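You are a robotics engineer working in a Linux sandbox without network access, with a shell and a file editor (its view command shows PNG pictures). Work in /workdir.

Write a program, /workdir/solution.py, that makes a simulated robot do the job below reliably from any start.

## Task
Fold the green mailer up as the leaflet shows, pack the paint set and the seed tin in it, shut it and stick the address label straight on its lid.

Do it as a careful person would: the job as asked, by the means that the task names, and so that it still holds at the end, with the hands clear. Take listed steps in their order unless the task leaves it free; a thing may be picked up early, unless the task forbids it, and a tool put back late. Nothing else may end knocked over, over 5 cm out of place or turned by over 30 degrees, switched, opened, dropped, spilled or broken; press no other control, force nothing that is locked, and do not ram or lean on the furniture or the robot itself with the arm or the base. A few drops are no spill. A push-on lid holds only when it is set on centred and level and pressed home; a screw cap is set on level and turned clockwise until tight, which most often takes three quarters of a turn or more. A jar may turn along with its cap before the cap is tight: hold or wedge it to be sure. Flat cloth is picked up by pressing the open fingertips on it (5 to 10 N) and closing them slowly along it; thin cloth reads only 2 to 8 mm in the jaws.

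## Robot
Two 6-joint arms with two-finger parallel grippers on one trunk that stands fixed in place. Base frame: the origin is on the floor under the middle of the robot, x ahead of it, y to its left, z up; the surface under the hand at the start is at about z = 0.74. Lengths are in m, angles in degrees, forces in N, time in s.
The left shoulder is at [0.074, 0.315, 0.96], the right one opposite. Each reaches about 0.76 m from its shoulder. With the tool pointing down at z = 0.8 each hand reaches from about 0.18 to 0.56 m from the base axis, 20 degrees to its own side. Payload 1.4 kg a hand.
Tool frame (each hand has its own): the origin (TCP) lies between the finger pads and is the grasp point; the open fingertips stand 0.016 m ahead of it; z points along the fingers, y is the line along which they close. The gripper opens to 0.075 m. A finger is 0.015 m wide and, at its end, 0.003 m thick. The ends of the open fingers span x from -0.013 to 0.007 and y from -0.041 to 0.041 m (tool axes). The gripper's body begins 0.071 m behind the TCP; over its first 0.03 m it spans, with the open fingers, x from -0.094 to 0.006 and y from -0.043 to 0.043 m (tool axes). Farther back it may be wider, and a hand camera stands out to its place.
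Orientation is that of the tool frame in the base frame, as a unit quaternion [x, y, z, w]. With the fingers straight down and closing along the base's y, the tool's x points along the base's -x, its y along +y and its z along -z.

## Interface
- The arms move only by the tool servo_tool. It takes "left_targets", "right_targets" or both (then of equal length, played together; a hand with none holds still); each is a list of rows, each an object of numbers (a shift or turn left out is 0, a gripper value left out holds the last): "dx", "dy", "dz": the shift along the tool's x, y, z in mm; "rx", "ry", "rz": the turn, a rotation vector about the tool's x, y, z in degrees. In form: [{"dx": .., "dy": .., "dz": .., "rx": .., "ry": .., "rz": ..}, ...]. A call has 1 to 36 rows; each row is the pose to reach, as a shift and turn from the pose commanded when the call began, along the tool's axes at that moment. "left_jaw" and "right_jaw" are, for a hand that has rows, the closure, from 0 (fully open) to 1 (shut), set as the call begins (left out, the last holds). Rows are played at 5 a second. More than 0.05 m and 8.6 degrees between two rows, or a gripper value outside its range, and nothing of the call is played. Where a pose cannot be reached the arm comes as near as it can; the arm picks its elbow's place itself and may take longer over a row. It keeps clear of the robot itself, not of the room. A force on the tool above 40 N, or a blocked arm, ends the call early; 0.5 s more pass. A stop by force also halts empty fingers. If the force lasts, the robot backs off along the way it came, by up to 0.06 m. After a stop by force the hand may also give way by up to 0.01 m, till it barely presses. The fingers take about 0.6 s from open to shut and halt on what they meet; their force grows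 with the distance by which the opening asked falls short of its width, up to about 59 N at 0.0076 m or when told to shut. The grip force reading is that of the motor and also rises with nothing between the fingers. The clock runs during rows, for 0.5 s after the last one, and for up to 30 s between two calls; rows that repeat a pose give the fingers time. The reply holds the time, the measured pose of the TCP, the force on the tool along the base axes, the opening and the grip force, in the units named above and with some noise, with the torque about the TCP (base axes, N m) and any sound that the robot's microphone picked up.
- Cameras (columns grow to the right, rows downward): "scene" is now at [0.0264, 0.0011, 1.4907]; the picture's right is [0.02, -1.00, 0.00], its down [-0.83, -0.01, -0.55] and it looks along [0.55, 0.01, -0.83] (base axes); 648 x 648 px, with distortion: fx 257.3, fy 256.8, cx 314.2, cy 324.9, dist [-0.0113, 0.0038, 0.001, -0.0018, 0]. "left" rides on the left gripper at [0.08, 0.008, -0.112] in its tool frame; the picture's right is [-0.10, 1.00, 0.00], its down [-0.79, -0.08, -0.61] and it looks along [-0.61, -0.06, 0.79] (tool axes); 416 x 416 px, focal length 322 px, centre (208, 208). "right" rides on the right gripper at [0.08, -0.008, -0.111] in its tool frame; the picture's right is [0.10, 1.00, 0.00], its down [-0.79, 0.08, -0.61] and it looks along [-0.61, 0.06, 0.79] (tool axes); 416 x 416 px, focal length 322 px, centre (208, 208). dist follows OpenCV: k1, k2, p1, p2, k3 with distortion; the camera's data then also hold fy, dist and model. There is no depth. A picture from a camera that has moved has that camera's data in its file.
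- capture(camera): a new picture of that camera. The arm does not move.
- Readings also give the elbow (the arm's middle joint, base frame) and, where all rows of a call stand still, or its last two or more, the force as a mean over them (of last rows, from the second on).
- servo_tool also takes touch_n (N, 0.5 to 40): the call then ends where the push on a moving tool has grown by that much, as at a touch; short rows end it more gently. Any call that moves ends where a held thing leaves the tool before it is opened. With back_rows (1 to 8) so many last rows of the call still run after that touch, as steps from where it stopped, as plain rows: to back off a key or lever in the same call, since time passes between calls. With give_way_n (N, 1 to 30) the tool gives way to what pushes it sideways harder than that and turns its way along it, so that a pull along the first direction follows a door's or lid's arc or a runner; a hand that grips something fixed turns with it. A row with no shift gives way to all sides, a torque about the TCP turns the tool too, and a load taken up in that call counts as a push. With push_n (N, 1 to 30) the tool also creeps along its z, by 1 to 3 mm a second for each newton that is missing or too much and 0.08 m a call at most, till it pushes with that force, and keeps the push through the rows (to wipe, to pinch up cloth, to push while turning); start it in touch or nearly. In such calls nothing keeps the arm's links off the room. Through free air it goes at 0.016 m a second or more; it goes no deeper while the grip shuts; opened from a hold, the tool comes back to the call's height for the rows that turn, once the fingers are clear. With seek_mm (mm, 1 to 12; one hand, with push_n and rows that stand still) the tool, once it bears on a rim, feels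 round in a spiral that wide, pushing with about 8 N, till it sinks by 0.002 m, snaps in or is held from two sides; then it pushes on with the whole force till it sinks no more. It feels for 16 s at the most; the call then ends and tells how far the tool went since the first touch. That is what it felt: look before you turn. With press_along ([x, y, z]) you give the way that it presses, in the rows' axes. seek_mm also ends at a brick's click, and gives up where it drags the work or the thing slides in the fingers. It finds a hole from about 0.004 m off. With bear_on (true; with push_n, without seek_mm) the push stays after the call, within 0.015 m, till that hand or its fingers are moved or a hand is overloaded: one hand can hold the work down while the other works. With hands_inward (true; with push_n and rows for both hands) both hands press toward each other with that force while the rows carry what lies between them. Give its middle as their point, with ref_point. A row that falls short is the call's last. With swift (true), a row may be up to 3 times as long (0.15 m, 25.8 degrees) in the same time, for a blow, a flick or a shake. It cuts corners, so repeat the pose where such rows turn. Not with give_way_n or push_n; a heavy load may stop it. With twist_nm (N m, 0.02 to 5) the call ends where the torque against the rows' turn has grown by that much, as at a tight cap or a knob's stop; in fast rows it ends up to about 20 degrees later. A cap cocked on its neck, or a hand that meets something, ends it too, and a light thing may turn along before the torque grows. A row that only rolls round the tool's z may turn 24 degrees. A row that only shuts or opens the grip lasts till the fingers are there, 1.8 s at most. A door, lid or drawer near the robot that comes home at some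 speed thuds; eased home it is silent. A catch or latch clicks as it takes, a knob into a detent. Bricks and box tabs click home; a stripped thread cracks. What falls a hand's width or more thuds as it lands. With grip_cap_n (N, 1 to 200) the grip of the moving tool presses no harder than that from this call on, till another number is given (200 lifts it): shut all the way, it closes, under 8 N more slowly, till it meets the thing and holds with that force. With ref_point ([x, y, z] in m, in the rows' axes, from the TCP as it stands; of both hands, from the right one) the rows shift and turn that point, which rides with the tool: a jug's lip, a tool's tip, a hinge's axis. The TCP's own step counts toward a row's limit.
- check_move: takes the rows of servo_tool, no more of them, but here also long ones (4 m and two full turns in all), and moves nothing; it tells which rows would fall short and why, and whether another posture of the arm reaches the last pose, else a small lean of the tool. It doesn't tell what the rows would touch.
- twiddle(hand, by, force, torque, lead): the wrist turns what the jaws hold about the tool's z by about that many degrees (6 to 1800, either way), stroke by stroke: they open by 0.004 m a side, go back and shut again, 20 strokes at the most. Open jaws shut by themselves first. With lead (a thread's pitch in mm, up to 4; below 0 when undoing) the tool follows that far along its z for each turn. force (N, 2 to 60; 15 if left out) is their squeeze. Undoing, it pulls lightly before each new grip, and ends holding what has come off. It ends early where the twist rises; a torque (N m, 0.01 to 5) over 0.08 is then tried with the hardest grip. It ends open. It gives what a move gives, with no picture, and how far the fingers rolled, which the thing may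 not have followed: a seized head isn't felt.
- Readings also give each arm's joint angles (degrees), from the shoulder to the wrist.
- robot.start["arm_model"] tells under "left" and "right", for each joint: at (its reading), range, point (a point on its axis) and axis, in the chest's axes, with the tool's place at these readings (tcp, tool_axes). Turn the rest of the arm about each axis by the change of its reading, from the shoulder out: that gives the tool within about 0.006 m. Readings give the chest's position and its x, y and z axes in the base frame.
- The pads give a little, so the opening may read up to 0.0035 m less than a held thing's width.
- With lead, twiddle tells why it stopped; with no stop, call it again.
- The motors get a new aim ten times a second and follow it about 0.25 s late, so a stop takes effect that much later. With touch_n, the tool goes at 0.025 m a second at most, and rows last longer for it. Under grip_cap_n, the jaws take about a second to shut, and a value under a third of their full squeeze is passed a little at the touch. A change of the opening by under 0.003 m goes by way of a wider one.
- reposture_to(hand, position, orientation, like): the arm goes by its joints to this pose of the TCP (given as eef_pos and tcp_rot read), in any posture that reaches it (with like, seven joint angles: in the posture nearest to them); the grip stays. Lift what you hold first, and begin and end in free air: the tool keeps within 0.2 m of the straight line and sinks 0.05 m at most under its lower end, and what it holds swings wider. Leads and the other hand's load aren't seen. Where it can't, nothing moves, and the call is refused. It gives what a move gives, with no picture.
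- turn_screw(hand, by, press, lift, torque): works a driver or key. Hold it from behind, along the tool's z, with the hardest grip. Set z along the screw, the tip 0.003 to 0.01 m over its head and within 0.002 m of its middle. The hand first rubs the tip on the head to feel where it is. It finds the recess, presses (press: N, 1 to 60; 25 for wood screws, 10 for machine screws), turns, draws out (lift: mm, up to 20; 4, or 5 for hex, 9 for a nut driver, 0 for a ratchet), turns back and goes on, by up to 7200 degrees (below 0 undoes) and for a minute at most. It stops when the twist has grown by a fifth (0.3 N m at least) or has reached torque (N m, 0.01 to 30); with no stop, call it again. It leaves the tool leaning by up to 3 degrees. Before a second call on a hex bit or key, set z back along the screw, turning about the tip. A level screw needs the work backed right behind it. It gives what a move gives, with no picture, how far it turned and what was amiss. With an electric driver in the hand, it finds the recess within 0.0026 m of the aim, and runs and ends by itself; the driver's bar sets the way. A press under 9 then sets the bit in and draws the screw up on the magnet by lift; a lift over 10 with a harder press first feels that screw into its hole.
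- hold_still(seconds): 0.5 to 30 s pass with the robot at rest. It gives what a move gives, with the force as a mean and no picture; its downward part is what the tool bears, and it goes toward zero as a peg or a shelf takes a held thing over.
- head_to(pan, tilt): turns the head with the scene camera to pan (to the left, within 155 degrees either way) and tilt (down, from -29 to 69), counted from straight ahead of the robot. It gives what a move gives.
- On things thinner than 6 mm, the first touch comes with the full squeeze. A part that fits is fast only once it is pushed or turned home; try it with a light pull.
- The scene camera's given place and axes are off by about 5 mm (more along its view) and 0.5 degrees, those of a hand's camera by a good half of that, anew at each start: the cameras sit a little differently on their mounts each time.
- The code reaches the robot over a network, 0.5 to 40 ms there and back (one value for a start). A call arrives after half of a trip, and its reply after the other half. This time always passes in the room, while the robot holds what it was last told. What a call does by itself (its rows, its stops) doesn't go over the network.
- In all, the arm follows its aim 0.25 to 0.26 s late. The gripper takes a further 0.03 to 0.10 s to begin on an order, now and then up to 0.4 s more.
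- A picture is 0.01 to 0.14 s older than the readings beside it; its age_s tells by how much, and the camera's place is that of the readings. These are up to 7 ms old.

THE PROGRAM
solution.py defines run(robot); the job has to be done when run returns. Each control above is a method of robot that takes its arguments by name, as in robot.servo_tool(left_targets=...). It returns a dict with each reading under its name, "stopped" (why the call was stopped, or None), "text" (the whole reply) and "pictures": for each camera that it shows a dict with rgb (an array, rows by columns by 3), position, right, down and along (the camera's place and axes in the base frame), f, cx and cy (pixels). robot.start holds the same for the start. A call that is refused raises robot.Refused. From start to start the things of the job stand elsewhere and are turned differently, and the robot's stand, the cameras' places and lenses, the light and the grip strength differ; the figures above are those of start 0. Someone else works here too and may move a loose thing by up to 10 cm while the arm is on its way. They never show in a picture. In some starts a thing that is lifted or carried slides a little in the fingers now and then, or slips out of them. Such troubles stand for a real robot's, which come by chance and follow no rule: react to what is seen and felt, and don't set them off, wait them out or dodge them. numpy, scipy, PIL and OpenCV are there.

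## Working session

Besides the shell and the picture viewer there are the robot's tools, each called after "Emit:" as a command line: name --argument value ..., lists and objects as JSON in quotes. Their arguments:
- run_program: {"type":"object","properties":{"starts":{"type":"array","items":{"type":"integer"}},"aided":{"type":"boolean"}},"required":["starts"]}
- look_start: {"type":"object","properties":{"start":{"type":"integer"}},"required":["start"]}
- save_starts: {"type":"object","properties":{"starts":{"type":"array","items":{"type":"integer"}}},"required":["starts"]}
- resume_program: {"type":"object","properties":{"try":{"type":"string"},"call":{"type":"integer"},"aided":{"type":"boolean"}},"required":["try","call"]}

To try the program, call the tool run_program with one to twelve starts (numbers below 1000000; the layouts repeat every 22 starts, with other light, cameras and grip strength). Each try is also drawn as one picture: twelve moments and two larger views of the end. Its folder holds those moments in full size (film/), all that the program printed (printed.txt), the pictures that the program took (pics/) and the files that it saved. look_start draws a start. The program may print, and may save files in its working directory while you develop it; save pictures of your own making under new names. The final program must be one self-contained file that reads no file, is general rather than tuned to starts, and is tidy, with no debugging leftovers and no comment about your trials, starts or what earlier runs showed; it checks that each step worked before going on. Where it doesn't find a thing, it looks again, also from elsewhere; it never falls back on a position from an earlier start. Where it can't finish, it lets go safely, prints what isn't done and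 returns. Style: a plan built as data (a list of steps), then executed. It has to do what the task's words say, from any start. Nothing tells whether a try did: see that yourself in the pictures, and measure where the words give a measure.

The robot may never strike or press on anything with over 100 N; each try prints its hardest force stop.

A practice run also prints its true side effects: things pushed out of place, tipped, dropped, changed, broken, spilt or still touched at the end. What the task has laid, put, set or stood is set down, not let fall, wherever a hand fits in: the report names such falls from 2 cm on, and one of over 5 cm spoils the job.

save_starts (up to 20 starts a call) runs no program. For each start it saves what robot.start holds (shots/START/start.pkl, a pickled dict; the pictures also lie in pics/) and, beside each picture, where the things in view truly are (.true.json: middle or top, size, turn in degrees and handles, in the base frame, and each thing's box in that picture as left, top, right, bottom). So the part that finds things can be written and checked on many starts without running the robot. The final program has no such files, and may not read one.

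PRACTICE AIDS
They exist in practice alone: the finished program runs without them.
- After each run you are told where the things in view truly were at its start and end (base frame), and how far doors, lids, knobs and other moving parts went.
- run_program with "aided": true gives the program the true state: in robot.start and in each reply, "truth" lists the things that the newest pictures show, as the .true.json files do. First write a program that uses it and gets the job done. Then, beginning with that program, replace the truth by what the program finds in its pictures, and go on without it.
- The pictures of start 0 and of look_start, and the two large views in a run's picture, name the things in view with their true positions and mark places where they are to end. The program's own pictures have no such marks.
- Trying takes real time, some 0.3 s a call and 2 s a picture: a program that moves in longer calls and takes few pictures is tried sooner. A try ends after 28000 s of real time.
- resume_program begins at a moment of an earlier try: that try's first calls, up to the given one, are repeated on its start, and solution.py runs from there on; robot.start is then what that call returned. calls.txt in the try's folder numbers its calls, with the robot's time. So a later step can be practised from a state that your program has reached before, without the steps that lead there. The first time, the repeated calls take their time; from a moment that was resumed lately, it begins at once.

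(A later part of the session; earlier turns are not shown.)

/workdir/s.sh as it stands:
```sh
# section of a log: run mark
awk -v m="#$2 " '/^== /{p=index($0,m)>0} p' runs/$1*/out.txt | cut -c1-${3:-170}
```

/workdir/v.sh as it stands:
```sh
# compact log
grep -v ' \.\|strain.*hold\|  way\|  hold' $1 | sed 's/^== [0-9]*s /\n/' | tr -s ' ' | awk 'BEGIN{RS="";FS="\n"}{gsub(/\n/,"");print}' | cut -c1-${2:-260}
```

Emit:
run_program --starts '[1,2,3,5,9,20]' --aided true

```text
start 1: the program ran to its end; ended at 527 s after 394 calls; force stops 0; side effects: none; picture: runs/074_start1/film.png
truly, at the start (base frame, m): green mailer middle [0.535, 0.043, 0.741], turned 44.0 degrees; paint set middle [0.404, 0.361, 0.758], turned 140.0 degrees; green mailer inside top [0.533, 0.046, 0.743], turned 44.0 degrees; seed tin middle [0.463, 0.43, 0.758], turned 140.0 degrees; address label middle [0.437, -0.235, 0.815], turned -120.0 degrees; green mailer tuck flap middle [0.358, 0.229, 0.741], turned to -0.0 degrees (shut 90.0, open 0.0); green mailer lid middle [0.415, 0.169, 0.741], turned to -0.0 degrees (shut 90.0, open 0.0); green mailer left lid wing middle [0.339, 0.097, 0.741], turned to 0.0 degrees (shut 90.0, open 0.0); green mailer right lid wing middle [0.491, 0.242, 0.741], turned to 0.0 degrees (shut 90.0, open 0.0); gift board middle [0.435, 0.398, 0.744], turned 140.0 degrees; label feeder middle [0.476, -0.258, 0.777], turned -120.0 degrees; green mailer back wall middle [0.475, 0.106, 0.741], turned to -0.0 degrees (shut 90.0, open 0.0); green mailer left back ear middle [0.392, 0.026, 0.741], turned to 0.0 degrees (shut 90.0, open 0.0); green mailer right back ear middle [0.559, 0.185, 0.741], turned to 0.0 degrees (shut 90.0,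 open 0.0); green mailer left outer wall middle [0.445, -0.044, 0.741], turned to -0.0 degrees (shut 90.0, open 0.0); green mailer left wall top middle [0.42, -0.068, 0.741], turned to 0.0 degrees (shut 90.0, open 0.0)
truly, at the end (base frame, m): green mailer middle [0.399, 0.028, 0.741], turned -95.0 degrees; paint set middle [0.404, 0.361, 0.758], turned 140.0 degrees; green mailer inside top [0.403, 0.028, 0.743], turned -95.0 degrees; address label middle [0.437, -0.235, 0.815], turned -120.0 degrees; green mailer left inner wall middle [0.416, 0.218, 0.758], turned to 18.0 degrees (shut 90.0, open 0.0); green mailer right inner wall middle [0.383, -0.165, 0.742], turned to -0.1 degrees (shut 90.0, open 0.0); green mailer right wall top middle [0.386, -0.131, 0.742], turned to -0.1 degrees (shut 90.0, open 0.0); green mailer left wall top middle [0.413, 0.187, 0.742], turned to 9.8 degrees (shut 90.0, open 0.0); green mailer left front ear middle [0.323, 0.15, 0.742], turned to 0.2 degrees (shut 90.0, open 0.0); green mailer right outer wall middle [0.389, -0.096, 0.742], turned to 0.1 degrees (shut 90.0, open 0.0); green mailer left outer wall middle [0.41, 0.153, 0.742], turned to 0.2 degrees (shut 90.0, open 0.0); label feeder middle [0.476, -0.258, 0.777], turned -120.0 degrees; green mailer right front ear middle [0.303, -0.079, 0.742], turned to 0.1 degrees (shut 90.0, open 0.0); green mailer right back ear middle [0.476, -0.094, 0.742], turned to 0.3 degrees (shut 90.0, open 0.0); green mailer left back ear middle [0.496, 0.135, 0.742], turned to 0.2 degrees (shut 90.0, open 0.0); green mailer front wall middle [0.312, 0.036, 0.742], turned to 0.2 degrees (shut 90.0, open 0.0)
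truly, parts that move: green mailer tuck flap turns from 90 (shut) to 0 (open) degrees: -0 at the start, -0 to 0.1 on the way, 0.1 at the end; green mailer lid turns from 90 (shut) to 0 (open) degrees: -0 at the start, -0.1 to -0 on the way, -0.1 at the end; green mailer left lid wing turns from 90 (shut) to 0 (open) degrees: 0 at the start, 0 to 65 on the way, 33.5 at the end; green mailer right lid wing turns from 90 (shut) to 0 (open) degrees: 0 at the start, 0 to 0.2 on the way, 0.2 at the end; green mailer back wall turns from 90 (shut) to 0 (open) degrees: -0 at the start, -0 to 0.1 on the way, 0.1 at the end; green mailer left back ear turns from 90 (shut) to 0 (open) degrees: 0 at the start, 0 to 0.3 on the way, 0.2 at the end; green mailer right back ear turns from 90 (shut) to 0 (open) degrees: 0 at the start, 0 to 0.3 on the way, 0.3 at the end; green mailer left outer wall turns from 90 (shut) to 0 (open) degrees: -0 at the start, -0.1 to 3.4 on the way, 0.2 at the end

start 2: the program ran to its end; ended at 483 s after 392 calls; force stops 0; side effects: none; picture: runs/074_start2/film.png
truly, at the start (base frame, m): green mailer middle [0.434, 0.142, 0.741], turned 148.0 degrees; paint set middle [0.6, 0.433, 0.758], turned 150.0 degrees; green mailer inside top [0.432, 0.138, 0.743], turned 148.0 degrees; seed tin middle [0.646, 0.511, 0.758], turned 150.0 degrees; address label middle [0.481, -0.246, 0.815], turned -82.0 degrees; green mailer tuck flap middle [0.297, -0.076, 0.741], turned to -0.0 degrees (shut 90.0, open 0.0); green mailer lid middle [0.341, -0.006, 0.741], turned to -0.0 degrees (shut 90.0, open 0.0); green mailer right front ear middle [0.383, 0.276, 0.741], turned to -0.0 degrees (shut 90.0, open 0.0); green mailer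 right lid wing middle [0.252, 0.05, 0.741], turned to 0.0 degrees (shut 90.0, open 0.0); green mailer right inner wall middle [0.269, 0.245, 0.741], turned to -0.0 degrees (shut 90.0, open 0.0); green mailer right wall top middle [0.298, 0.227, 0.741], turned to -0.0 degrees (shut 90.0, open 0.0); green mailer right outer wall middle [0.328, 0.208, 0.741], turned to -0.0 degrees (shut 90.0, open 0.0); green mailer back wall middle [0.387, 0.067, 0.741], turned to -0.0 degrees (shut 90.0, open 0.0); green mailer left lid wing middle [0.43, -0.062, 0.741], turned to 0.0 degrees (shut 90.0, open 0.0); green mailer right back ear middle [0.29, 0.129, 0.741], turned to -0.0 degrees (shut 90.0, open 0.0); green mailer front wall middle [0.48, 0.216, 0.741], turned to 0.0 degrees (shut 90.0, open 0.0)
truly, at the end (base frame, m): green mailer middle [0.395, 0.003, 0.741], turned -94.0 degrees; paint set middle [0.6, 0.433, 0.758], turned 150.0 degrees; green mailer inside top [0.399, 0.003, 0.743], turned -94.0 degrees; seed tin middle [0.646, 0.511, 0.758], turned 150.0 degrees; address label middle [0.481, -0.246, 0.815], turned -82.0 degrees; green mailer right inner wall middle [0.381, -0.191, 0.742], turned to 0.0 degrees (shut 90.0, open 0.0); green mailer right wall top middle [0.384, -0.157, 0.742], turned to 0.8 degrees (shut 90.0, open 0.0); green mailer left inner wall middle [0.409, 0.196, 0.742], turned to -0.2 degrees (shut 90.0, open 0.0); green mailer left wall top middle [0.407, 0.162, 0.742], turned to -0.1 degrees (shut 90.0, open 0.0); green mailer left front ear middle [0.317, 0.124, 0.742], turned to 0.2 degrees (shut 90.0, open 0.0); green mailer right outer wall middle [0.386, -0.122, 0.742], turned to 0.0 degrees (shut 90.0, open 0.0); green mailer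 left outer wall middle [0.404, 0.127, 0.742], turned to 0.5 degrees (shut 90.0, open 0.0); green mailer right front ear middle [0.301, -0.106, 0.742], turned to 0.1 degrees (shut 90.0, open 0.0); label feeder middle [0.525, -0.24, 0.777], turned -82.0 degrees; green mailer right back ear middle [0.473, -0.118, 0.742], turned to 0.1 degrees (shut 90.0, open 0.0); green mailer left back ear middle [0.49, 0.111, 0.742], turned to 0.0 degrees (shut 90.0, open 0.0)
truly, parts that move: green mailer tuck flap turns from 90 (shut) to 0 (open) degrees: -0 at the start, -0 to 0.1 on the way, 0.1 at the end; green mailer lid turns from 90 (shut) to 0 (open) degrees: -0 at the start, -0.1 to -0 on the way, -0 at the end; green mailer right front ear turns from 90 (shut) to 0 (open) degrees: -0 at the start, -0 to 0.1 on the way, 0.1 at the end; green mailer right lid wing turns from 90 (shut) to 0 (open) degrees: 0 at the start, 0 to 0.2 on the way, 0.1 at the end; green mailer right inner wall turns from 90 (shut) to 0 (open) degrees: -0 at the start, -0.3 to 0.2 on the way, 0 at the end; green mailer right wall top turns from 90 (shut) to 0 (open) degrees: -0 at the start, -0.2 to 0.8 on the way, 0.8 at the end; green mailer right outer wall turns from 90 (shut) to 0 (open) degrees: -0 at the start, -0 to 0.1 on the way, 0 at the end; green mailer back wall turns from 90 (shut) to 0 (open) degrees: -0 at the start, -0 to -0 on the way, 0 at the end

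start 3: the program ran to its end; ended at 376 s after 269 calls; force stops 0; side effects: none; picture: runs/074_start3/film.png
truly, at the start (base frame, m): green mailer middle [0.366, 0.048, 0.741], turned -79.0 degrees; paint set middle [0.551, 0.301, 0.758], turned 162.0 degrees; green mailer inside top [0.37, 0.048, 0.743], turned -79.0 degrees; seed tin middle [0.579, 0.386, 0.758], turned 162.0 degrees; address label middle [0.45, -0.347, 0.815], turned -81.0 degrees; green mailer right front ear middle [0.304, -0.082, 0.741], turned to -0.0 degrees (shut 90.0, open 0.0); green mailer right outer wall middle [0.391, -0.075, 0.741], turned to -0.0 degrees (shut 90.0, open 0.0); green mailer right wall top middle [0.398, -0.109, 0.741], turned to 0.0 degrees (shut 90.0, open 0.0); green mailer right inner wall middle [0.404, -0.143, 0.741], turned to 0.0 degrees (shut 90.0, open 0.0); green mailer front wall middle [0.28, 0.03, 0.741], turned to 0.0 degrees (shut 90.0, open 0.0); green mailer right back ear middle [0.474, -0.048, 0.741], turned to 0.0 degrees (shut 90.0, open 0.0); green mailer back wall middle [0.452, 0.065, 0.741], turned to -0.0 degrees (shut 90.0, open 0.0); green mailer left front ear middle [0.258, 0.143, 0.741], turned to -0.0 degrees (shut 90.0, open 0.0); green mailer right lid wing middle [0.558, -0.021, 0.741], turned to 0.0 degrees (shut 90.0, open 0.0); green mailer left outer wall middle [0.341, 0.17, 0.741], turned to -0.0 degrees (shut 90.0, open 0.0); label feeder middle [0.494, -0.34, 0.777], turned -81.0 degrees
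truly, at the end (base frame, m): green mailer middle [0.393, -0.002, 0.741], turned -90.0 degrees; paint set middle [0.551, 0.301, 0.758], turned 162.0 degrees; green mailer inside top [0.397, -0.002, 0.743], turned -90.0 degrees; seed tin middle [0.579, 0.386, 0.758], turned 162.0 degrees; address label middle [0.45, -0.347, 0.815], turned -81.0 degrees; green mailer right inner wall middle [0.395, -0.193, 0.756], turned to 7.5 degrees (shut 90.0, open 0.0); green mailer right wall top middle [0.394, -0.162, 0.743], turned to 16.5 degrees (shut 90.0, open 0.0); green mailer right outer wall middle [0.394, -0.127, 0.742], turned to 0.1 degrees (shut 90.0, open 0.0); green mailer right front ear middle [0.307, -0.118, 0.742], turned to 0.0 degrees (shut 90.0, open 0.0); green mailer left inner wall middle [0.392, 0.192, 0.742], turned to -0.5 degrees (shut 90.0, open 0.0); green mailer left wall top middle [0.392, 0.158, 0.742], turned to -0.5 degrees (shut 90.0, open 0.0); label feeder middle [0.494, -0.34, 0.777], turned -81.0 degrees; green mailer left outer wall middle [0.393, 0.123, 0.742], turned to 0.5 degrees (shut 90.0, open 0.0); green mailer left front ear middle [0.306, 0.112, 0.742], turned to 0.0 degrees (shut 90.0, open 0.0); green mailer right back ear middle [0.481, -0.117, 0.742], turned to 0.1 degrees (shut 90.0, open 0.0); green mailer left back ear middle [0.479, 0.113, 0.742], turned to 0.0 degrees (shut 90.0, open 0.0)
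truly, parts that move: green mailer right front ear turns from 90 (shut) to 0 (open) degrees: -0 at the start, -0 to -0 on the way, 0 at the end; green mailer right outer wall turns from 90 (shut) to 0 (open) degrees: -0 at the start, -0 to 2.2 on the way, 0.1 at the end; green mailer right wall top turns from 90 (shut) to 0 (open) degrees: 0 at the start, -0.6 to 38.4 on the way, 16.5 at the end; green mailer right inner wall turns from 90 (shut) to 0 (open) degrees: 0 at the start, -0.5 to 21.4 on the way, 7.5 at the end; green mailer front wall turns from 90 (shut) to 0 (open) degrees: 0 at the start, 0 to 0.1 on the way, 0.1 at the end; green mailer right back ear turns from 90 (shut) to 0 (open) degrees: 0 at the start, 0 to 0.1 on the way, 0.1 at the end; green mailer back wall turns from 90 (shut) to 0 (open) degrees: -0 at the start, -0 to -0 on the way, 0 at the end; green mailer left front ear turns from 90 (shut) to 0 (open) degrees: -0 at the start, -0 to -0 on the way, 0 at the end

start 5: the program ran to its end; ended at 494 s after 397 calls; force stops 0; side effects: none; picture: runs/074_start5/film.png
truly, at the start (base frame, m): green mailer middle [0.527, 0.019, 0.741], turned 76.0 degrees; paint set middle [0.393, 0.315, 0.758], turned 173.0 degrees; green mailer inside top [0.523, 0.02, 0.743], turned 76.0 degrees; seed tin middle [0.404, 0.405, 0.758], turned 173.0 degrees; address label middle [0.418, -0.26, 0.815], turned -98.0 degrees; green mailer right lid wing middle [0.384, 0.164, 0.741], turned to 0.0 degrees (shut 90.0, open 0.0); gift board middle [0.399, 0.363, 0.744], turned 173.0 degrees; green mailer tuck flap middle [0.278, 0.083, 0.741], turned to -0.0 degrees (shut 90.0, open 0.0); green mailer right back ear middle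 [0.472, 0.152, 0.741], turned to 0.0 degrees (shut 90.0, open 0.0); green mailer lid middle [0.358, 0.062, 0.741], turned to -0.0 degrees (shut 90.0, open 0.0); label feeder middle [0.463, -0.266, 0.777], turned -98.0 degrees; green mailer back wall middle [0.442, 0.041, 0.741], turned to -0.0 degrees (shut 90.0, open 0.0); green mailer right wall top middle [0.567, 0.174, 0.741], turned to 0.0 degrees (shut 90.0, open 0.0); green mailer right inner wall middle [0.575, 0.207, 0.741], turned to 0.0 degrees (shut 90.0, open 0.0); green mailer right outer wall middle [0.558, 0.14, 0.741], turned to -0.0 degrees (shut 90.0, open 0.0); green mailer left lid wing middle [0.332, -0.04, 0.741], turned to 0.0 degrees (shut 90.0, open 0.0)
truly, at the end (base frame, m): green mailer middle [0.393, 0.016, 0.741], turned -105.0 degrees; paint set middle [0.393, 0.315, 0.758], turned 173.0 degrees; green mailer inside top [0.397, 0.014, 0.743], turned -105.0 degrees; address label middle [0.418, -0.26, 0.815], turned -98.0 degrees; green mailer left inner wall middle [0.442, 0.199, 0.757], turned to 20.2 degrees (shut 90.0, open 0.0); green mailer left front ear middle [0.339, 0.149, 0.742], turned to 0.0 degrees (shut 90.0, open 0.0); green mailer left wall top middle [0.434, 0.17, 0.742], turned to 8.4 degrees (shut 90.0, open 0.0); green mailer left outer wall middle [0.425, 0.136, 0.742], turned to 0.1 degrees (shut 90.0, open 0.0); green mailer right inner wall middle [0.342, -0.172, 0.742], turned to 0.6 degrees (shut 90.0, open 0.0); gift board middle [0.399, 0.363, 0.744], turned 173.0 degrees; green mailer right wall top middle [0.351, -0.139, 0.742], turned to 0.4 degrees (shut 90.0, open 0.0); label feeder middle [0.463, -0.266, 0.777], turned -98.0 degrees; green mailer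 right outer wall middle [0.36, -0.105, 0.742], turned to 0.1 degrees (shut 90.0, open 0.0); green mailer right back ear middle [0.446, -0.118, 0.742], turned to 0.2 degrees (shut 90.0, open 0.0); green mailer right front ear middle [0.279, -0.073, 0.742], turned to 0.2 degrees (shut 90.0, open 0.0); green mailer front wall middle [0.308, 0.038, 0.742], turned to 0.1 degrees (shut 90.0, open 0.0)
truly, parts that move: green mailer right lid wing turns from 90 (shut) to 0 (open) degrees: 0 at the start, 0 to 0.4 on the way, 0.4 at the end; green mailer tuck flap turns from 90 (shut) to 0 (open) degrees: -0 at the start, -0 to 0.1 on the way, 0.1 at the end; green mailer right back ear turns from 90 (shut) to 0 (open) degrees: 0 at the start, 0 to 0.2 on the way, 0.2 at the end; green mailer lid turns from 90 (shut) to 0 (open) degrees: -0 at the start, -0.1 to -0 on the way, -0.1 at the end; green mailer back wall turns from 90 (shut) to 0 (open) degrees: -0 at the start, -0.1 to -0 on the way, 0 at the end; green mailer right wall top turns from 90 (shut) to 0 (open) degrees: 0 at the start, -0.2 to 1.2 on the way, 0.4 at the end; green mailer right inner wall turns from 90 (shut) to 0 (open) degrees: 0 at the start, 0 to 1.3 on the way, 0.6 at the end; green mailer right outer wall turns from 90 (shut) to 0 (open) degrees: -0 at the start, -0 to 0.7 on the way, 0.1 at the end

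start 9: the program ran to its end; ended at 410 s after 308 calls; force stops 0; side effects: none; picture: runs/074_start9/film.png
truly, at the start (base frame, m): green mailer middle [0.351, 0.207, 0.741], turned -86.0 degrees; paint set middle [0.584, 0.571, 0.758], turned -41.0 degrees; green mailer inside top [0.355, 0.207, 0.743], turned -86.0 degrees; seed tin middle [0.525, 0.503, 0.758], turned -41.0 degrees; address label middle [0.438, -0.205, 0.815], turned -89.0 degrees; green mailer right front ear middle [0.272, 0.086, 0.741], turned to -0.0 degrees (shut 90.0, open 0.0); green mailer right wall top middle [0.361, 0.047, 0.741], turned to 0.0 degrees (shut 90.0, open 0.0); green mailer right outer wall middle [0.359, 0.082, 0.741], turned to -0.0 degrees (shut 90.0, open 0.0); green mailer right inner wall middle [0.364, 0.013, 0.741], turned to 0.0 degrees (shut 90.0, open 0.0); green mailer front wall middle [0.263, 0.201, 0.741], turned to 0.0 degrees (shut 90.0, open 0.0); green mailer right back ear middle [0.445, 0.098, 0.741], turned to 0.0 degrees (shut 90.0, open 0.0); green mailer back wall middle [0.439, 0.213, 0.741], turned to -0.0 degrees (shut 90.0, open 0.0); green mailer left inner wall middle [0.337, 0.4, 0.741], turned to 0.0 degrees (shut 90.0, open 0.0); green mailer left front ear middle [0.256, 0.316, 0.741], turned to -0.0 degrees (shut 90.0, open 0.0); green mailer right lid wing middle [0.532, 0.114, 0.741], turned to 0.0 degrees (shut 90.0, open 0.0); green mailer left wall top middle [0.34, 0.366, 0.741], turned to 0.0 degrees (shut 90.0, open 0.0)
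truly, at the end (base frame, m): green mailer middle [0.396, 0.04, 0.741], turned -100.0 degrees; paint set middle [0.584, 0.571, 0.758], turned -41.0 degrees; green mailer inside top [0.4, 0.04, 0.743], turned -100.0 degrees; seed tin middle [0.525, 0.503, 0.758], turned -41.0 degrees; address label middle [0.438, -0.205, 0.815], turned -89.0 degrees; label feeder middle [0.483, -0.205, 0.777], turned -89.0 degrees; green mailer right inner wall middle [0.362, -0.151, 0.742], turned to 0.4 degrees (shut 90.0, open 0.0); green mailer right wall top middle [0.368, -0.117, 0.742], turned to 0.3 degrees (shut 90.0, open 0.0); green mailer left inner wall middle [0.43, 0.228, 0.757], turned to 17.6 degrees (shut 90.0, open 0.0); green mailer right outer wall middle [0.374, -0.083, 0.741], turned to -0.0 degrees (shut 90.0, open 0.0); green mailer left front ear middle [0.331, 0.169, 0.742], turned to 0.0 degrees (shut 90.0, open 0.0); green mailer left wall top middle [0.424, 0.198, 0.742], turned to 9.9 degrees (shut 90.0, open 0.0); green mailer left outer wall middle [0.418, 0.163, 0.742], turned to 0.1 degrees (shut 90.0, open 0.0); green mailer right back ear middle [0.461, -0.088, 0.742], turned to 0.1 degrees (shut 90.0, open 0.0); green mailer right front ear middle [0.29, -0.057, 0.742], turned to 0.2 degrees (shut 90.0, open 0.0); green mailer front wall middle [0.31, 0.056, 0.742], turned to 0.2 degrees (shut 90.0, open 0.0)
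truly, parts that move: green mailer right front ear turns from 90 (shut) to 0 (open) degrees: -0 at the start, -0 to 0.2 on the way, 0.2 at the end; green mailer right wall top turns from 90 (shut) to 0 (open) degrees: 0 at the start, -0.2 to 0.9 on the way, 0.3 at the end; green mailer right outer wall turns from 90 (shut) to 0 (open) degrees: -0 at the start, -0.1 to 0.4 on the way, -0 at the end; green mailer right inner wall turns from 90 (shut) to 0 (open) degrees: 0 at the start, 0 to 1 on the way, 0.4 at the end; green mailer front wall turns from 90 (shut) to 0 (open) degrees: 0 at the start, 0 to 0.2 on the way, 0.2 at the end; green mailer right back ear turns from 90 (shut) to 0 (open) degrees: 0 at the start, 0 to 0.1 on the way, 0.1 at the end; green mailer back wall turns from 90 (shut) to 0 (open) degrees: -0 at the start, -0 to -0 on the way, 0 at the end; green mailer left inner wall turns from 90 (shut) to 0 (open) degrees: 0 at the start, 0 to 38.2 on the way, 17.6 at the end

start 20: the program ran to its end; ended at 448 s after 345 calls; force stops 0; side effects: none; picture: runs/074_start20/film.png
truly, at the start (base frame, m): green mailer middle [0.467, 0.098, 0.741], turned -125.0 degrees; paint set middle [0.367, 0.402, 0.758], turned 39.0 degrees; green mailer inside top [0.47, 0.096, 0.743], turned -125.0 degrees; seed tin middle [0.424, 0.332, 0.758], turned 39.0 degrees; address label middle [0.419, -0.347, 0.815], turned -79.0 degrees; green mailer front wall middle [0.395, 0.149, 0.741], turned to 0.0 degrees (shut 90.0, open 0.0); green mailer left front ear middle [0.463, 0.242, 0.741], turned to -0.0 degrees (shut 90.0, open 0.0); gift board middle [0.397, 0.365, 0.744], turned 39.0 degrees; green mailer right inner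 wall middle [0.355, -0.061, 0.741], turned to 0.0 degrees (shut 90.0, open 0.0); green mailer right wall top middle [0.375, -0.033, 0.741], turned to 0.0 degrees (shut 90.0, open 0.0); green mailer right front ear middle [0.33, 0.054, 0.741], turned to -0.0 degrees (shut 90.0, open 0.0); green mailer right outer wall middle [0.395, -0.004, 0.741], turned to -0.0 degrees (shut 90.0, open 0.0); green mailer left outer wall middle [0.539, 0.2, 0.741], turned to -0.0 degrees (shut 90.0, open 0.0); green mailer left wall top middle [0.559, 0.229, 0.741], turned to 0.0 degrees (shut 90.0, open 0.0); green mailer right back ear middle [0.472, -0.046, 0.741], turned to 0.0 degrees (shut 90.0, open 0.0); green mailer left inner wall middle [0.579, 0.257, 0.741], turned to 0.0 degrees (shut 90.0, open 0.0)
truly, at the end (base frame, m): green mailer middle [0.407, -0.012, 0.741], turned -89.0 degrees; paint set middle [0.367, 0.402, 0.758], turned 39.0 degrees; green mailer inside top [0.411, -0.012, 0.743], turned -89.0 degrees; seed tin middle [0.424, 0.332, 0.758], turned 39.0 degrees; address label middle [0.419, -0.347, 0.815], turned -79.0 degrees; green mailer right inner wall middle [0.409, -0.206, 0.742], turned to -0.8 degrees (shut 90.0, open 0.0); green mailer right wall top middle [0.409, -0.172, 0.742], turned to -0.6 degrees (shut 90.0, open 0.0); label feeder middle [0.463, -0.338, 0.777], turned -79.0 degrees; green mailer right outer wall middle [0.408, -0.137, 0.742], turned to 0.7 degrees (shut 90.0, open 0.0); green mailer right front ear middle [0.322, -0.128, 0.742], turned to 0.0 degrees (shut 90.0, open 0.0); green mailer left inner wall middle [0.405, 0.182, 0.742], turned to -0.4 degrees (shut 90.0, open 0.0); green mailer left wall top middle [0.405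, 0.148, 0.742], turned to -0.4 degrees (shut 90.0, open 0.0); green mailer left outer wall middle [0.406, 0.113, 0.742], turned to 0.6 degrees (shut 90.0, open 0.0); green mailer left front ear middle [0.319, 0.102, 0.742], turned to 0.0 degrees (shut 90.0, open 0.0); green mailer right back ear middle [0.495, -0.126, 0.742], turned to 0.1 degrees (shut 90.0, open 0.0); green mailer left back ear middle [0.492, 0.104, 0.742], turned to 0.1 degrees (shut 90.0, open 0.0)
truly, parts that move: green mailer front wall turns from 90 (shut) to 0 (open) degrees: 0 at the start, 0 to 0.1 on the way, 0.1 at the end; green mailer left front ear turns from 90 (shut) to 0 (open) degrees: -0 at the start, -0 to -0 on the way, 0 at the end; green mailer right inner wall turns from 90 (shut) to 0 (open) degrees: 0 at the start, -0.8 to 0.2 on the way, -0.8 at the end; green mailer right wall top turns from 90 (shut) to 0 (open) degrees: 0 at the start, -0.6 to 0 on the way, -0.6 at the end; green mailer right front ear turns from 90 (shut) to 0 (open) degrees: -0 at the start, -0 to -0 on the way, 0 at the end; green mailer right outer wall turns from 90 (shut) to 0 (open) degrees: -0 at the start, -0.1 to 0.7 on the way, 0.7 at the end; green mailer left outer wall turns from 90 (shut) to 0 (open) degrees: -0 at the start, -0 to 0.8 on the way, 0.6 at the end; green mailer left wall top turns from 90 (shut) to 0 (open) degrees: 0 at the start, -0.7 to 0.5 on the way, -0.4 at the end
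```

```bash
cd /workdir; for d in runs/074*; do echo $d; sh v.sh $d/out.txt 600 | grep -v 'survey\|calibrate'; done
```

```text
runs/074_start1
#106 prise_wing left  strain 3.5 -> slide 340 -10 -90  tow [35, 255] [-51, -88] 6x -> 460 -15 16 tow [-35, 255] [49, -88] 5x -> 450 5 -23 tow [34, 254] [-189, -1] 5x -> 364 59 -73While trying to prise a lid wing up: the right hand has no free way at prepare slide tow tow travel park travel seen x=363 y=60 yaw=-74 Lfe=3 Li=-4 | seen | FAILED
#200 prise_wing left  strain 1.1 -> slide 340 -10 -90  tow [-190, 0] [190, -1] 5x -> 341 -7 -90 seen x=340 y=-8 yaw=-90 Lo=3 Rt=8 Ri=-5 | Ri-5 Rt+8 seen Lt=8 Lw=34 Rt=14 | Li-5 Ri-7 Lt+8 Rt+14
#276 prise_side left  strain 0.0 -> slide 400 30 -95  tow [-190, 0] [190, -1] 4x -> 398 31 -95 seen x=400 y=31 yaw=-95 Lt=5 Ri=-1 | Rt+12 seen Lt=-6 Li=29 Rt=1 | Lt-16
#351 prise_side right  strain 0.4  seen y=35 | Lt-18 seen | Lt-18 FAILED
runs/074_start2
#96 prise_wing left  strain 99.0 -> slide 340 -10 -90  tow [50, -88] [-35, 255] 5x -> 431 140 -171 tow [-50, -88] [36, 255] 4x -> 414 121 -144 tow [-190, -1] [46, 200] 3x -> 374 86 -123 tow [-190, -1] [36, 254] 3x -> 354 44 -104 tow [-191, -1] [36, 254] 1x -> 347 30 -99 tow [-190, 0] [191, 0] 3x -> 340 -7 -90 seen x=340 y=-8 yaw=-90 Li=-4 Rt=3 Ri=-4 | seen Lw=32 | Rt+6
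#269 prise_side left  strain 0.1 -> slide 400 0 -95 (1s) tow [-190, 0] [190, -1] 6x -> 396 3 -94 seen x=396 y=3 yaw=-94 Lt=-4 Rt=7 | Rt+7 seen Lt=20 Rt=-6 | Lt+20 Rt-6 seen Lt=-4 Rt=12 | Rt+12 FAILED
#353 prise_side right  strain 0.1  seen Rt=28 | Rt+28 seen Lt=0 Rt=14 | Ri-5 Rt+13 FAILED
runs/074_start20
#102 prise_wing left  strain 99.0 -> slide 340 -10 -90  tow [-190, 0] [190, 0] 6x -> 393 12 -115 tow [-190, 0] [190, 0] 3x -> 351 -9 -95 tow [-190, 0] [190, 0] 2x -> 345 -10 -92 seen x=344 y=-10 yaw=-91 Rt=3 | seen Li=-3 Lw=29 | Rt+6
#222 prise_side left  strain 0.1 -> slide 400 -10 -90 (1s) tow [-190, 0] [190, 0] 6x -> 400 -10 -90 seen x=401 Li=1 | Rt+6 seen Lt=35 Rt=-8 | Lt+36 Rt-8 seen Lt=0 Li=-2 | Rt-10 FAILED
#302 prise_side right  strain 0.1  seen Lt=8 Rt=28 | Lt+8 Rt+28 seen Lt=2 Rt=-22 | Rt-21 FAILED
runs/074_start3
#104 prise_wing left  strain 0.9  seen x=371 y=43 yaw=-79 Lt=-3 Lw=29 Rt=-4 |
#147 prise_side left  strain 0.0 -> slide 400 -10 -90 (1s) tow [-190, 0] [190, 0] 4x -> 398 -7 -90 seen x=398 y=-7 yaw=-90 Lt=-7 | Lt-7 seen Lt=9 | Lt+10 seen Lt=-8 | Lt-7 FAILED
#226 prise_side right  strain 0.1  seen Lt=-14 Rt=15 Ri=23 | Lt-13
runs/074_start5
#98 prise_wing left  strain 2.9 -> slide 340 -10 -95  tow [50, -87] [-36, 255] 7x -> 476 55 128 tow [50, -88] [-35, 255] 3x -> 450 87 148 tow [-50, -88] [45, 200] 5x -> 462 123 181 tow [-189, -1] [190, 1] 9x -> 361 6 -104 tow [-190, 0] [190, 0] 2x -> 343 -8 -96 seen x=342 y=-9 yaw=-96 Lt=44 Rt=10 | Lt+44 Rt+10 seen Li=-3 Lw=37 Rt=21 | Lt+44 Rt+21
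#279 prise_side left  strain 0.1 -> slide 390 20 -105  tow [-190, 0] [190, 0] 4x -> 388 20 -105 seen x=389 y=20 yaw=-105 Lt=37 Li=0 | Lt+37 Rt+22 seen Lt=-6 Li=32 | Lt-15 Rt+20
#354 prise_side right  strain 0.2  seen | Lt-15 Rt+22 seen | Lt-17 Rt+20 FAILED
runs/074_start9
#100 prise_wing left  strain 2.2 -> slide 340 30 -90  tow [-190, 0] [190, 0] 10x -> 340 36 -90 seen x=339 y=35 yaw=-90 Rt=31 Ri=-4 | Rt+31 seen Lt=6 Li=-6 Lw=34 Rt=37 | Li-6 Lt+6 Rt+37
#187 prise_side left  strain 0.0 -> slide 390 50 -100 (1s) tow [-190, 0] [190, -1] 5x -> 389 53 -100 seen x=390 y=52 yaw=-100 lid=3 Li=-1 Rt=32 Ri=0 | Rt+32 seen Lt=-2 Li=33 Rt=29 | Lt-12 Rt+29
#265 prise_side right  strain 0.3  seen Rt=13 | Lt-13 Rt+13 seen Ro=-3 Rt=5 | Li+5 Lt-12 FAILED
```

```bash
cd /workdir; f(){ sh s.sh $1 $2 200 | grep 'prise\|wait' | sed 's/ [rl]\[[^w]*w0//' | head -$3; }; f 074_start2 269 5; f 074_start2 353 5; f 074_start20 222 5; f 074_start9 187 10; f 074_start9 265 5; f 074_start3 226 10; f 074_start3 104 10;  f 074_start2 96 10
```

```text
== 338s #269 prise_side left 
397 #320  .prise l[-203,-2,4] e[2,-6,-2] F[1.3,0.3,-2.5] w42 
399 #322  .prise l[-200,0,5] e[5,-5,0] F[6.4,0.4,-1.1] w42 
401 #324  .prise l[-151,-3,57] e[24,-7,-5] F[0.6,-0.3,0.5] w42 
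403 #328  .wait l[-151,-3,57] e[24,-7,-5] F[0.3,-0.3,0.5] w42 x=396 y=2 yaw=-94
== 432s #353 prise_side right 
450 #361  .prise r[216,-2,6] e[10,-6,-1] F[-4.0,1.4,-6.7] w42 
452 #363  .prise r[200,-1,8] e[-6,-5,1] F[-6.6,1.5,-3.6] w42 
453 #365  .prise r[154,-5,63] e[-21,-8,-2] F[-1.0,-0.4,-0.3] w42 
456 #369  .wait r[152,-5,64] e[-22,-9,-1] F[-0.8,0.0,-1.0] w42 
== 294s #222 prise_side left 
351 #271  .prise l[-216,1,5] e[-11,-4,-1] F[3.9,0.3,-4.1] w43 
352 #273  .prise l[-199,-1,7] e[6,-5,1] F[6.5,0.5,-1.3] w43 
354 #275  .prise l[-150,2,61] e[24,-3,-3] F[0.9,-0.2,-0.3] w42 
357 #279  .wait l[-150,2,61] e[24,-3,-3] F[0.7,-0.1,-0.4] w42 x=402 yaw=-89
== 259s #187 prise_side left 
315 #232  .prise l[-213,2,5] e[-8,-3,-1] F[3.2,0.6,-3.7] w42 
317 #234  .prise l[-199,2,7] e[6,-3,1] F[6.4,0.2,-1.5] w42 
318 #236  .prise l[-172,2,60] e[2,-3,-3] F[5.6,0.3,-3.3] w42 
321 #240  .wait l[-172,2,60] e[2,-3,-3] F[5.6,0.3,-3.4] w42 x=389 y=51 yaw=-100 Lt=24 Li=57
324 #242  .prise l[-219,3,32] e[0,-1,-1] F[-0.0,0.1,0.4] w42 
326 #244  .prise l[-209,4,6] e[-4,0,0] F[2.5,0.1,-3.5] w42 
328 #246  .prise l[-196,4,7] e[9,-1,1] F[4.1,0.1,-1.4] w42 
330 #248  .prise l[-160,3,58] e[13,-2,-3] F[2.5,-0.2,-1.4] w42 
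332 #252  .wait l[-160,3,58] e[13,-2,-3] F[2.5,-0.2,-1.4] w42 Lo=5 Li=63
== 351s #265 prise_side right 
372 #275  .prise r[220,-2,5] e[15,-6,-2] F[-4.7,1.5,-8.1] w43 
373 #277  .prise r[200,0,9] e[-5,-3,2] F[-7.1,1.4,-4.1] w43 
375 #279  .prise r[147,-1,69] e[-28,-5,1] F[0.3,-0.4,0.6] w42 
377 #283  .wait r[147,-1,69] e[-28,-5,1] F[0.4,-0.4,0.7] w42 y=53 Lo=0 Lt=10 Li=28 Ri=2
== 314s #226 prise_side right 
338 #236  .prise r[216,1,6] e[11,-4,1] F[-3.9,0.9,-5.7] w42 
340 #238  .prise r[199,1,8] e[-7,-3,3] F[-6.6,1.0,-3.0] w42 
342 #240  .prise r[152,1,62] e[-21,-4,-3] F[-1.1,-0.1,-0.7] w42 
344 #244  .wait r[150,1,63] e[-23,-4,-2] F[-0.8,0.0,-1.0] w42 
348 #246  .prise r[220,4,30] e[1,0,-3] F[0.1,-0.2,1.6] w42 
350 #248  .prise r[213,3,7] e[8,-2,1] F[-3.4,0.7,-5.3] w42 
352 #250  .prise r[199,3,8] e[-6,-1,2] F[-4.9,0.5,-2.3] w42 
353 #252  .prise r[169,4,60] e[-3,-1,-4] F[-4.3,-0.3,-0.6] w42 
356 #256  .wait r[167,4,60] e[-5,-1,-4] F[-3.8,-0.3,-0.5] w42 Rt=38 Ri=60
== 168s #104 prise_wing left 
184 #112  .prise l[-125,189,4] e[-9,-3,-1] F[3.0,0.3,-3.8] w42 
186 #114  .prise l[-106,187,7] e[9,-4,1] F[9.6,0.2,-1.1] w43 
188 #116  .prise l[-52,178,35] e[50,-14,-7] F[0.9,0.3,1.0] w42 
190 #120  .wait l[-49,179,37] e[53,-12,-5] F[0.6,0.3,0.6] w42 x=371 y=42 yaw=-79 Lw=3
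194 #122  .prise l[-133,189,21] e[-1,-2,-1] F[-0.0,-0.1,0.3] w42 
196 #124  .prise l[-123,188,4] e[-8,-4,-1] F[3.0,0.3,-3.5] w42 
198 #126  .prise l[-109,189,7] e[6,-3,1] F[5.1,0.4,-1.3] w43 
200 #128  .prise l[-88,188,45] e[6,-4,-4] F[4.0,-0.3,-1.3] w42 
202 #132  .wait l[-86,187,46] e[7,-4,-4] F[3.7,-0.1,-1.4] w42 Lw=57
== 160s #96 prise_wing left 
302 #238  .prise l[-120,187,4] e[-4,-5,-2] F[2.4,0.3,-3.1] w42 
303 #240  .prise l[-109,187,5] e[7,-5,-1] F[9.8,0.1,-0.9] w43 
305 #242  .prise l[-49,175,34] e[55,-17,-8] F[0.8,0.3,0.5] w42 
308 #246  .wait l[-48,175,34] e[55,-17,-7] F[0.7,0.4,0.3] w42 x=340 y=-8 yaw=-91 Lw=5
312 #248  .prise l[-132,190,22] e[0,-2,0] F[-0.2,-0.4,0.3] w42 
314 #250  .prise l[-123,186,3] e[-7,-5,-3] F[2.4,0.0,-2.9] w42 
315 #252  .prise l[-111,187,7] e[5,-4,1] F[5.3,0.4,-1.5] w42 
317 #254  .prise l[-84,187,46] e[10,-5,-4] F[3.6,-0.2,-1.3] w42 
320 #258  .wait l[-84,187,46] e[10,-5,-4] F[3.6,-0.2,-1.4] w42 Lw=63
```

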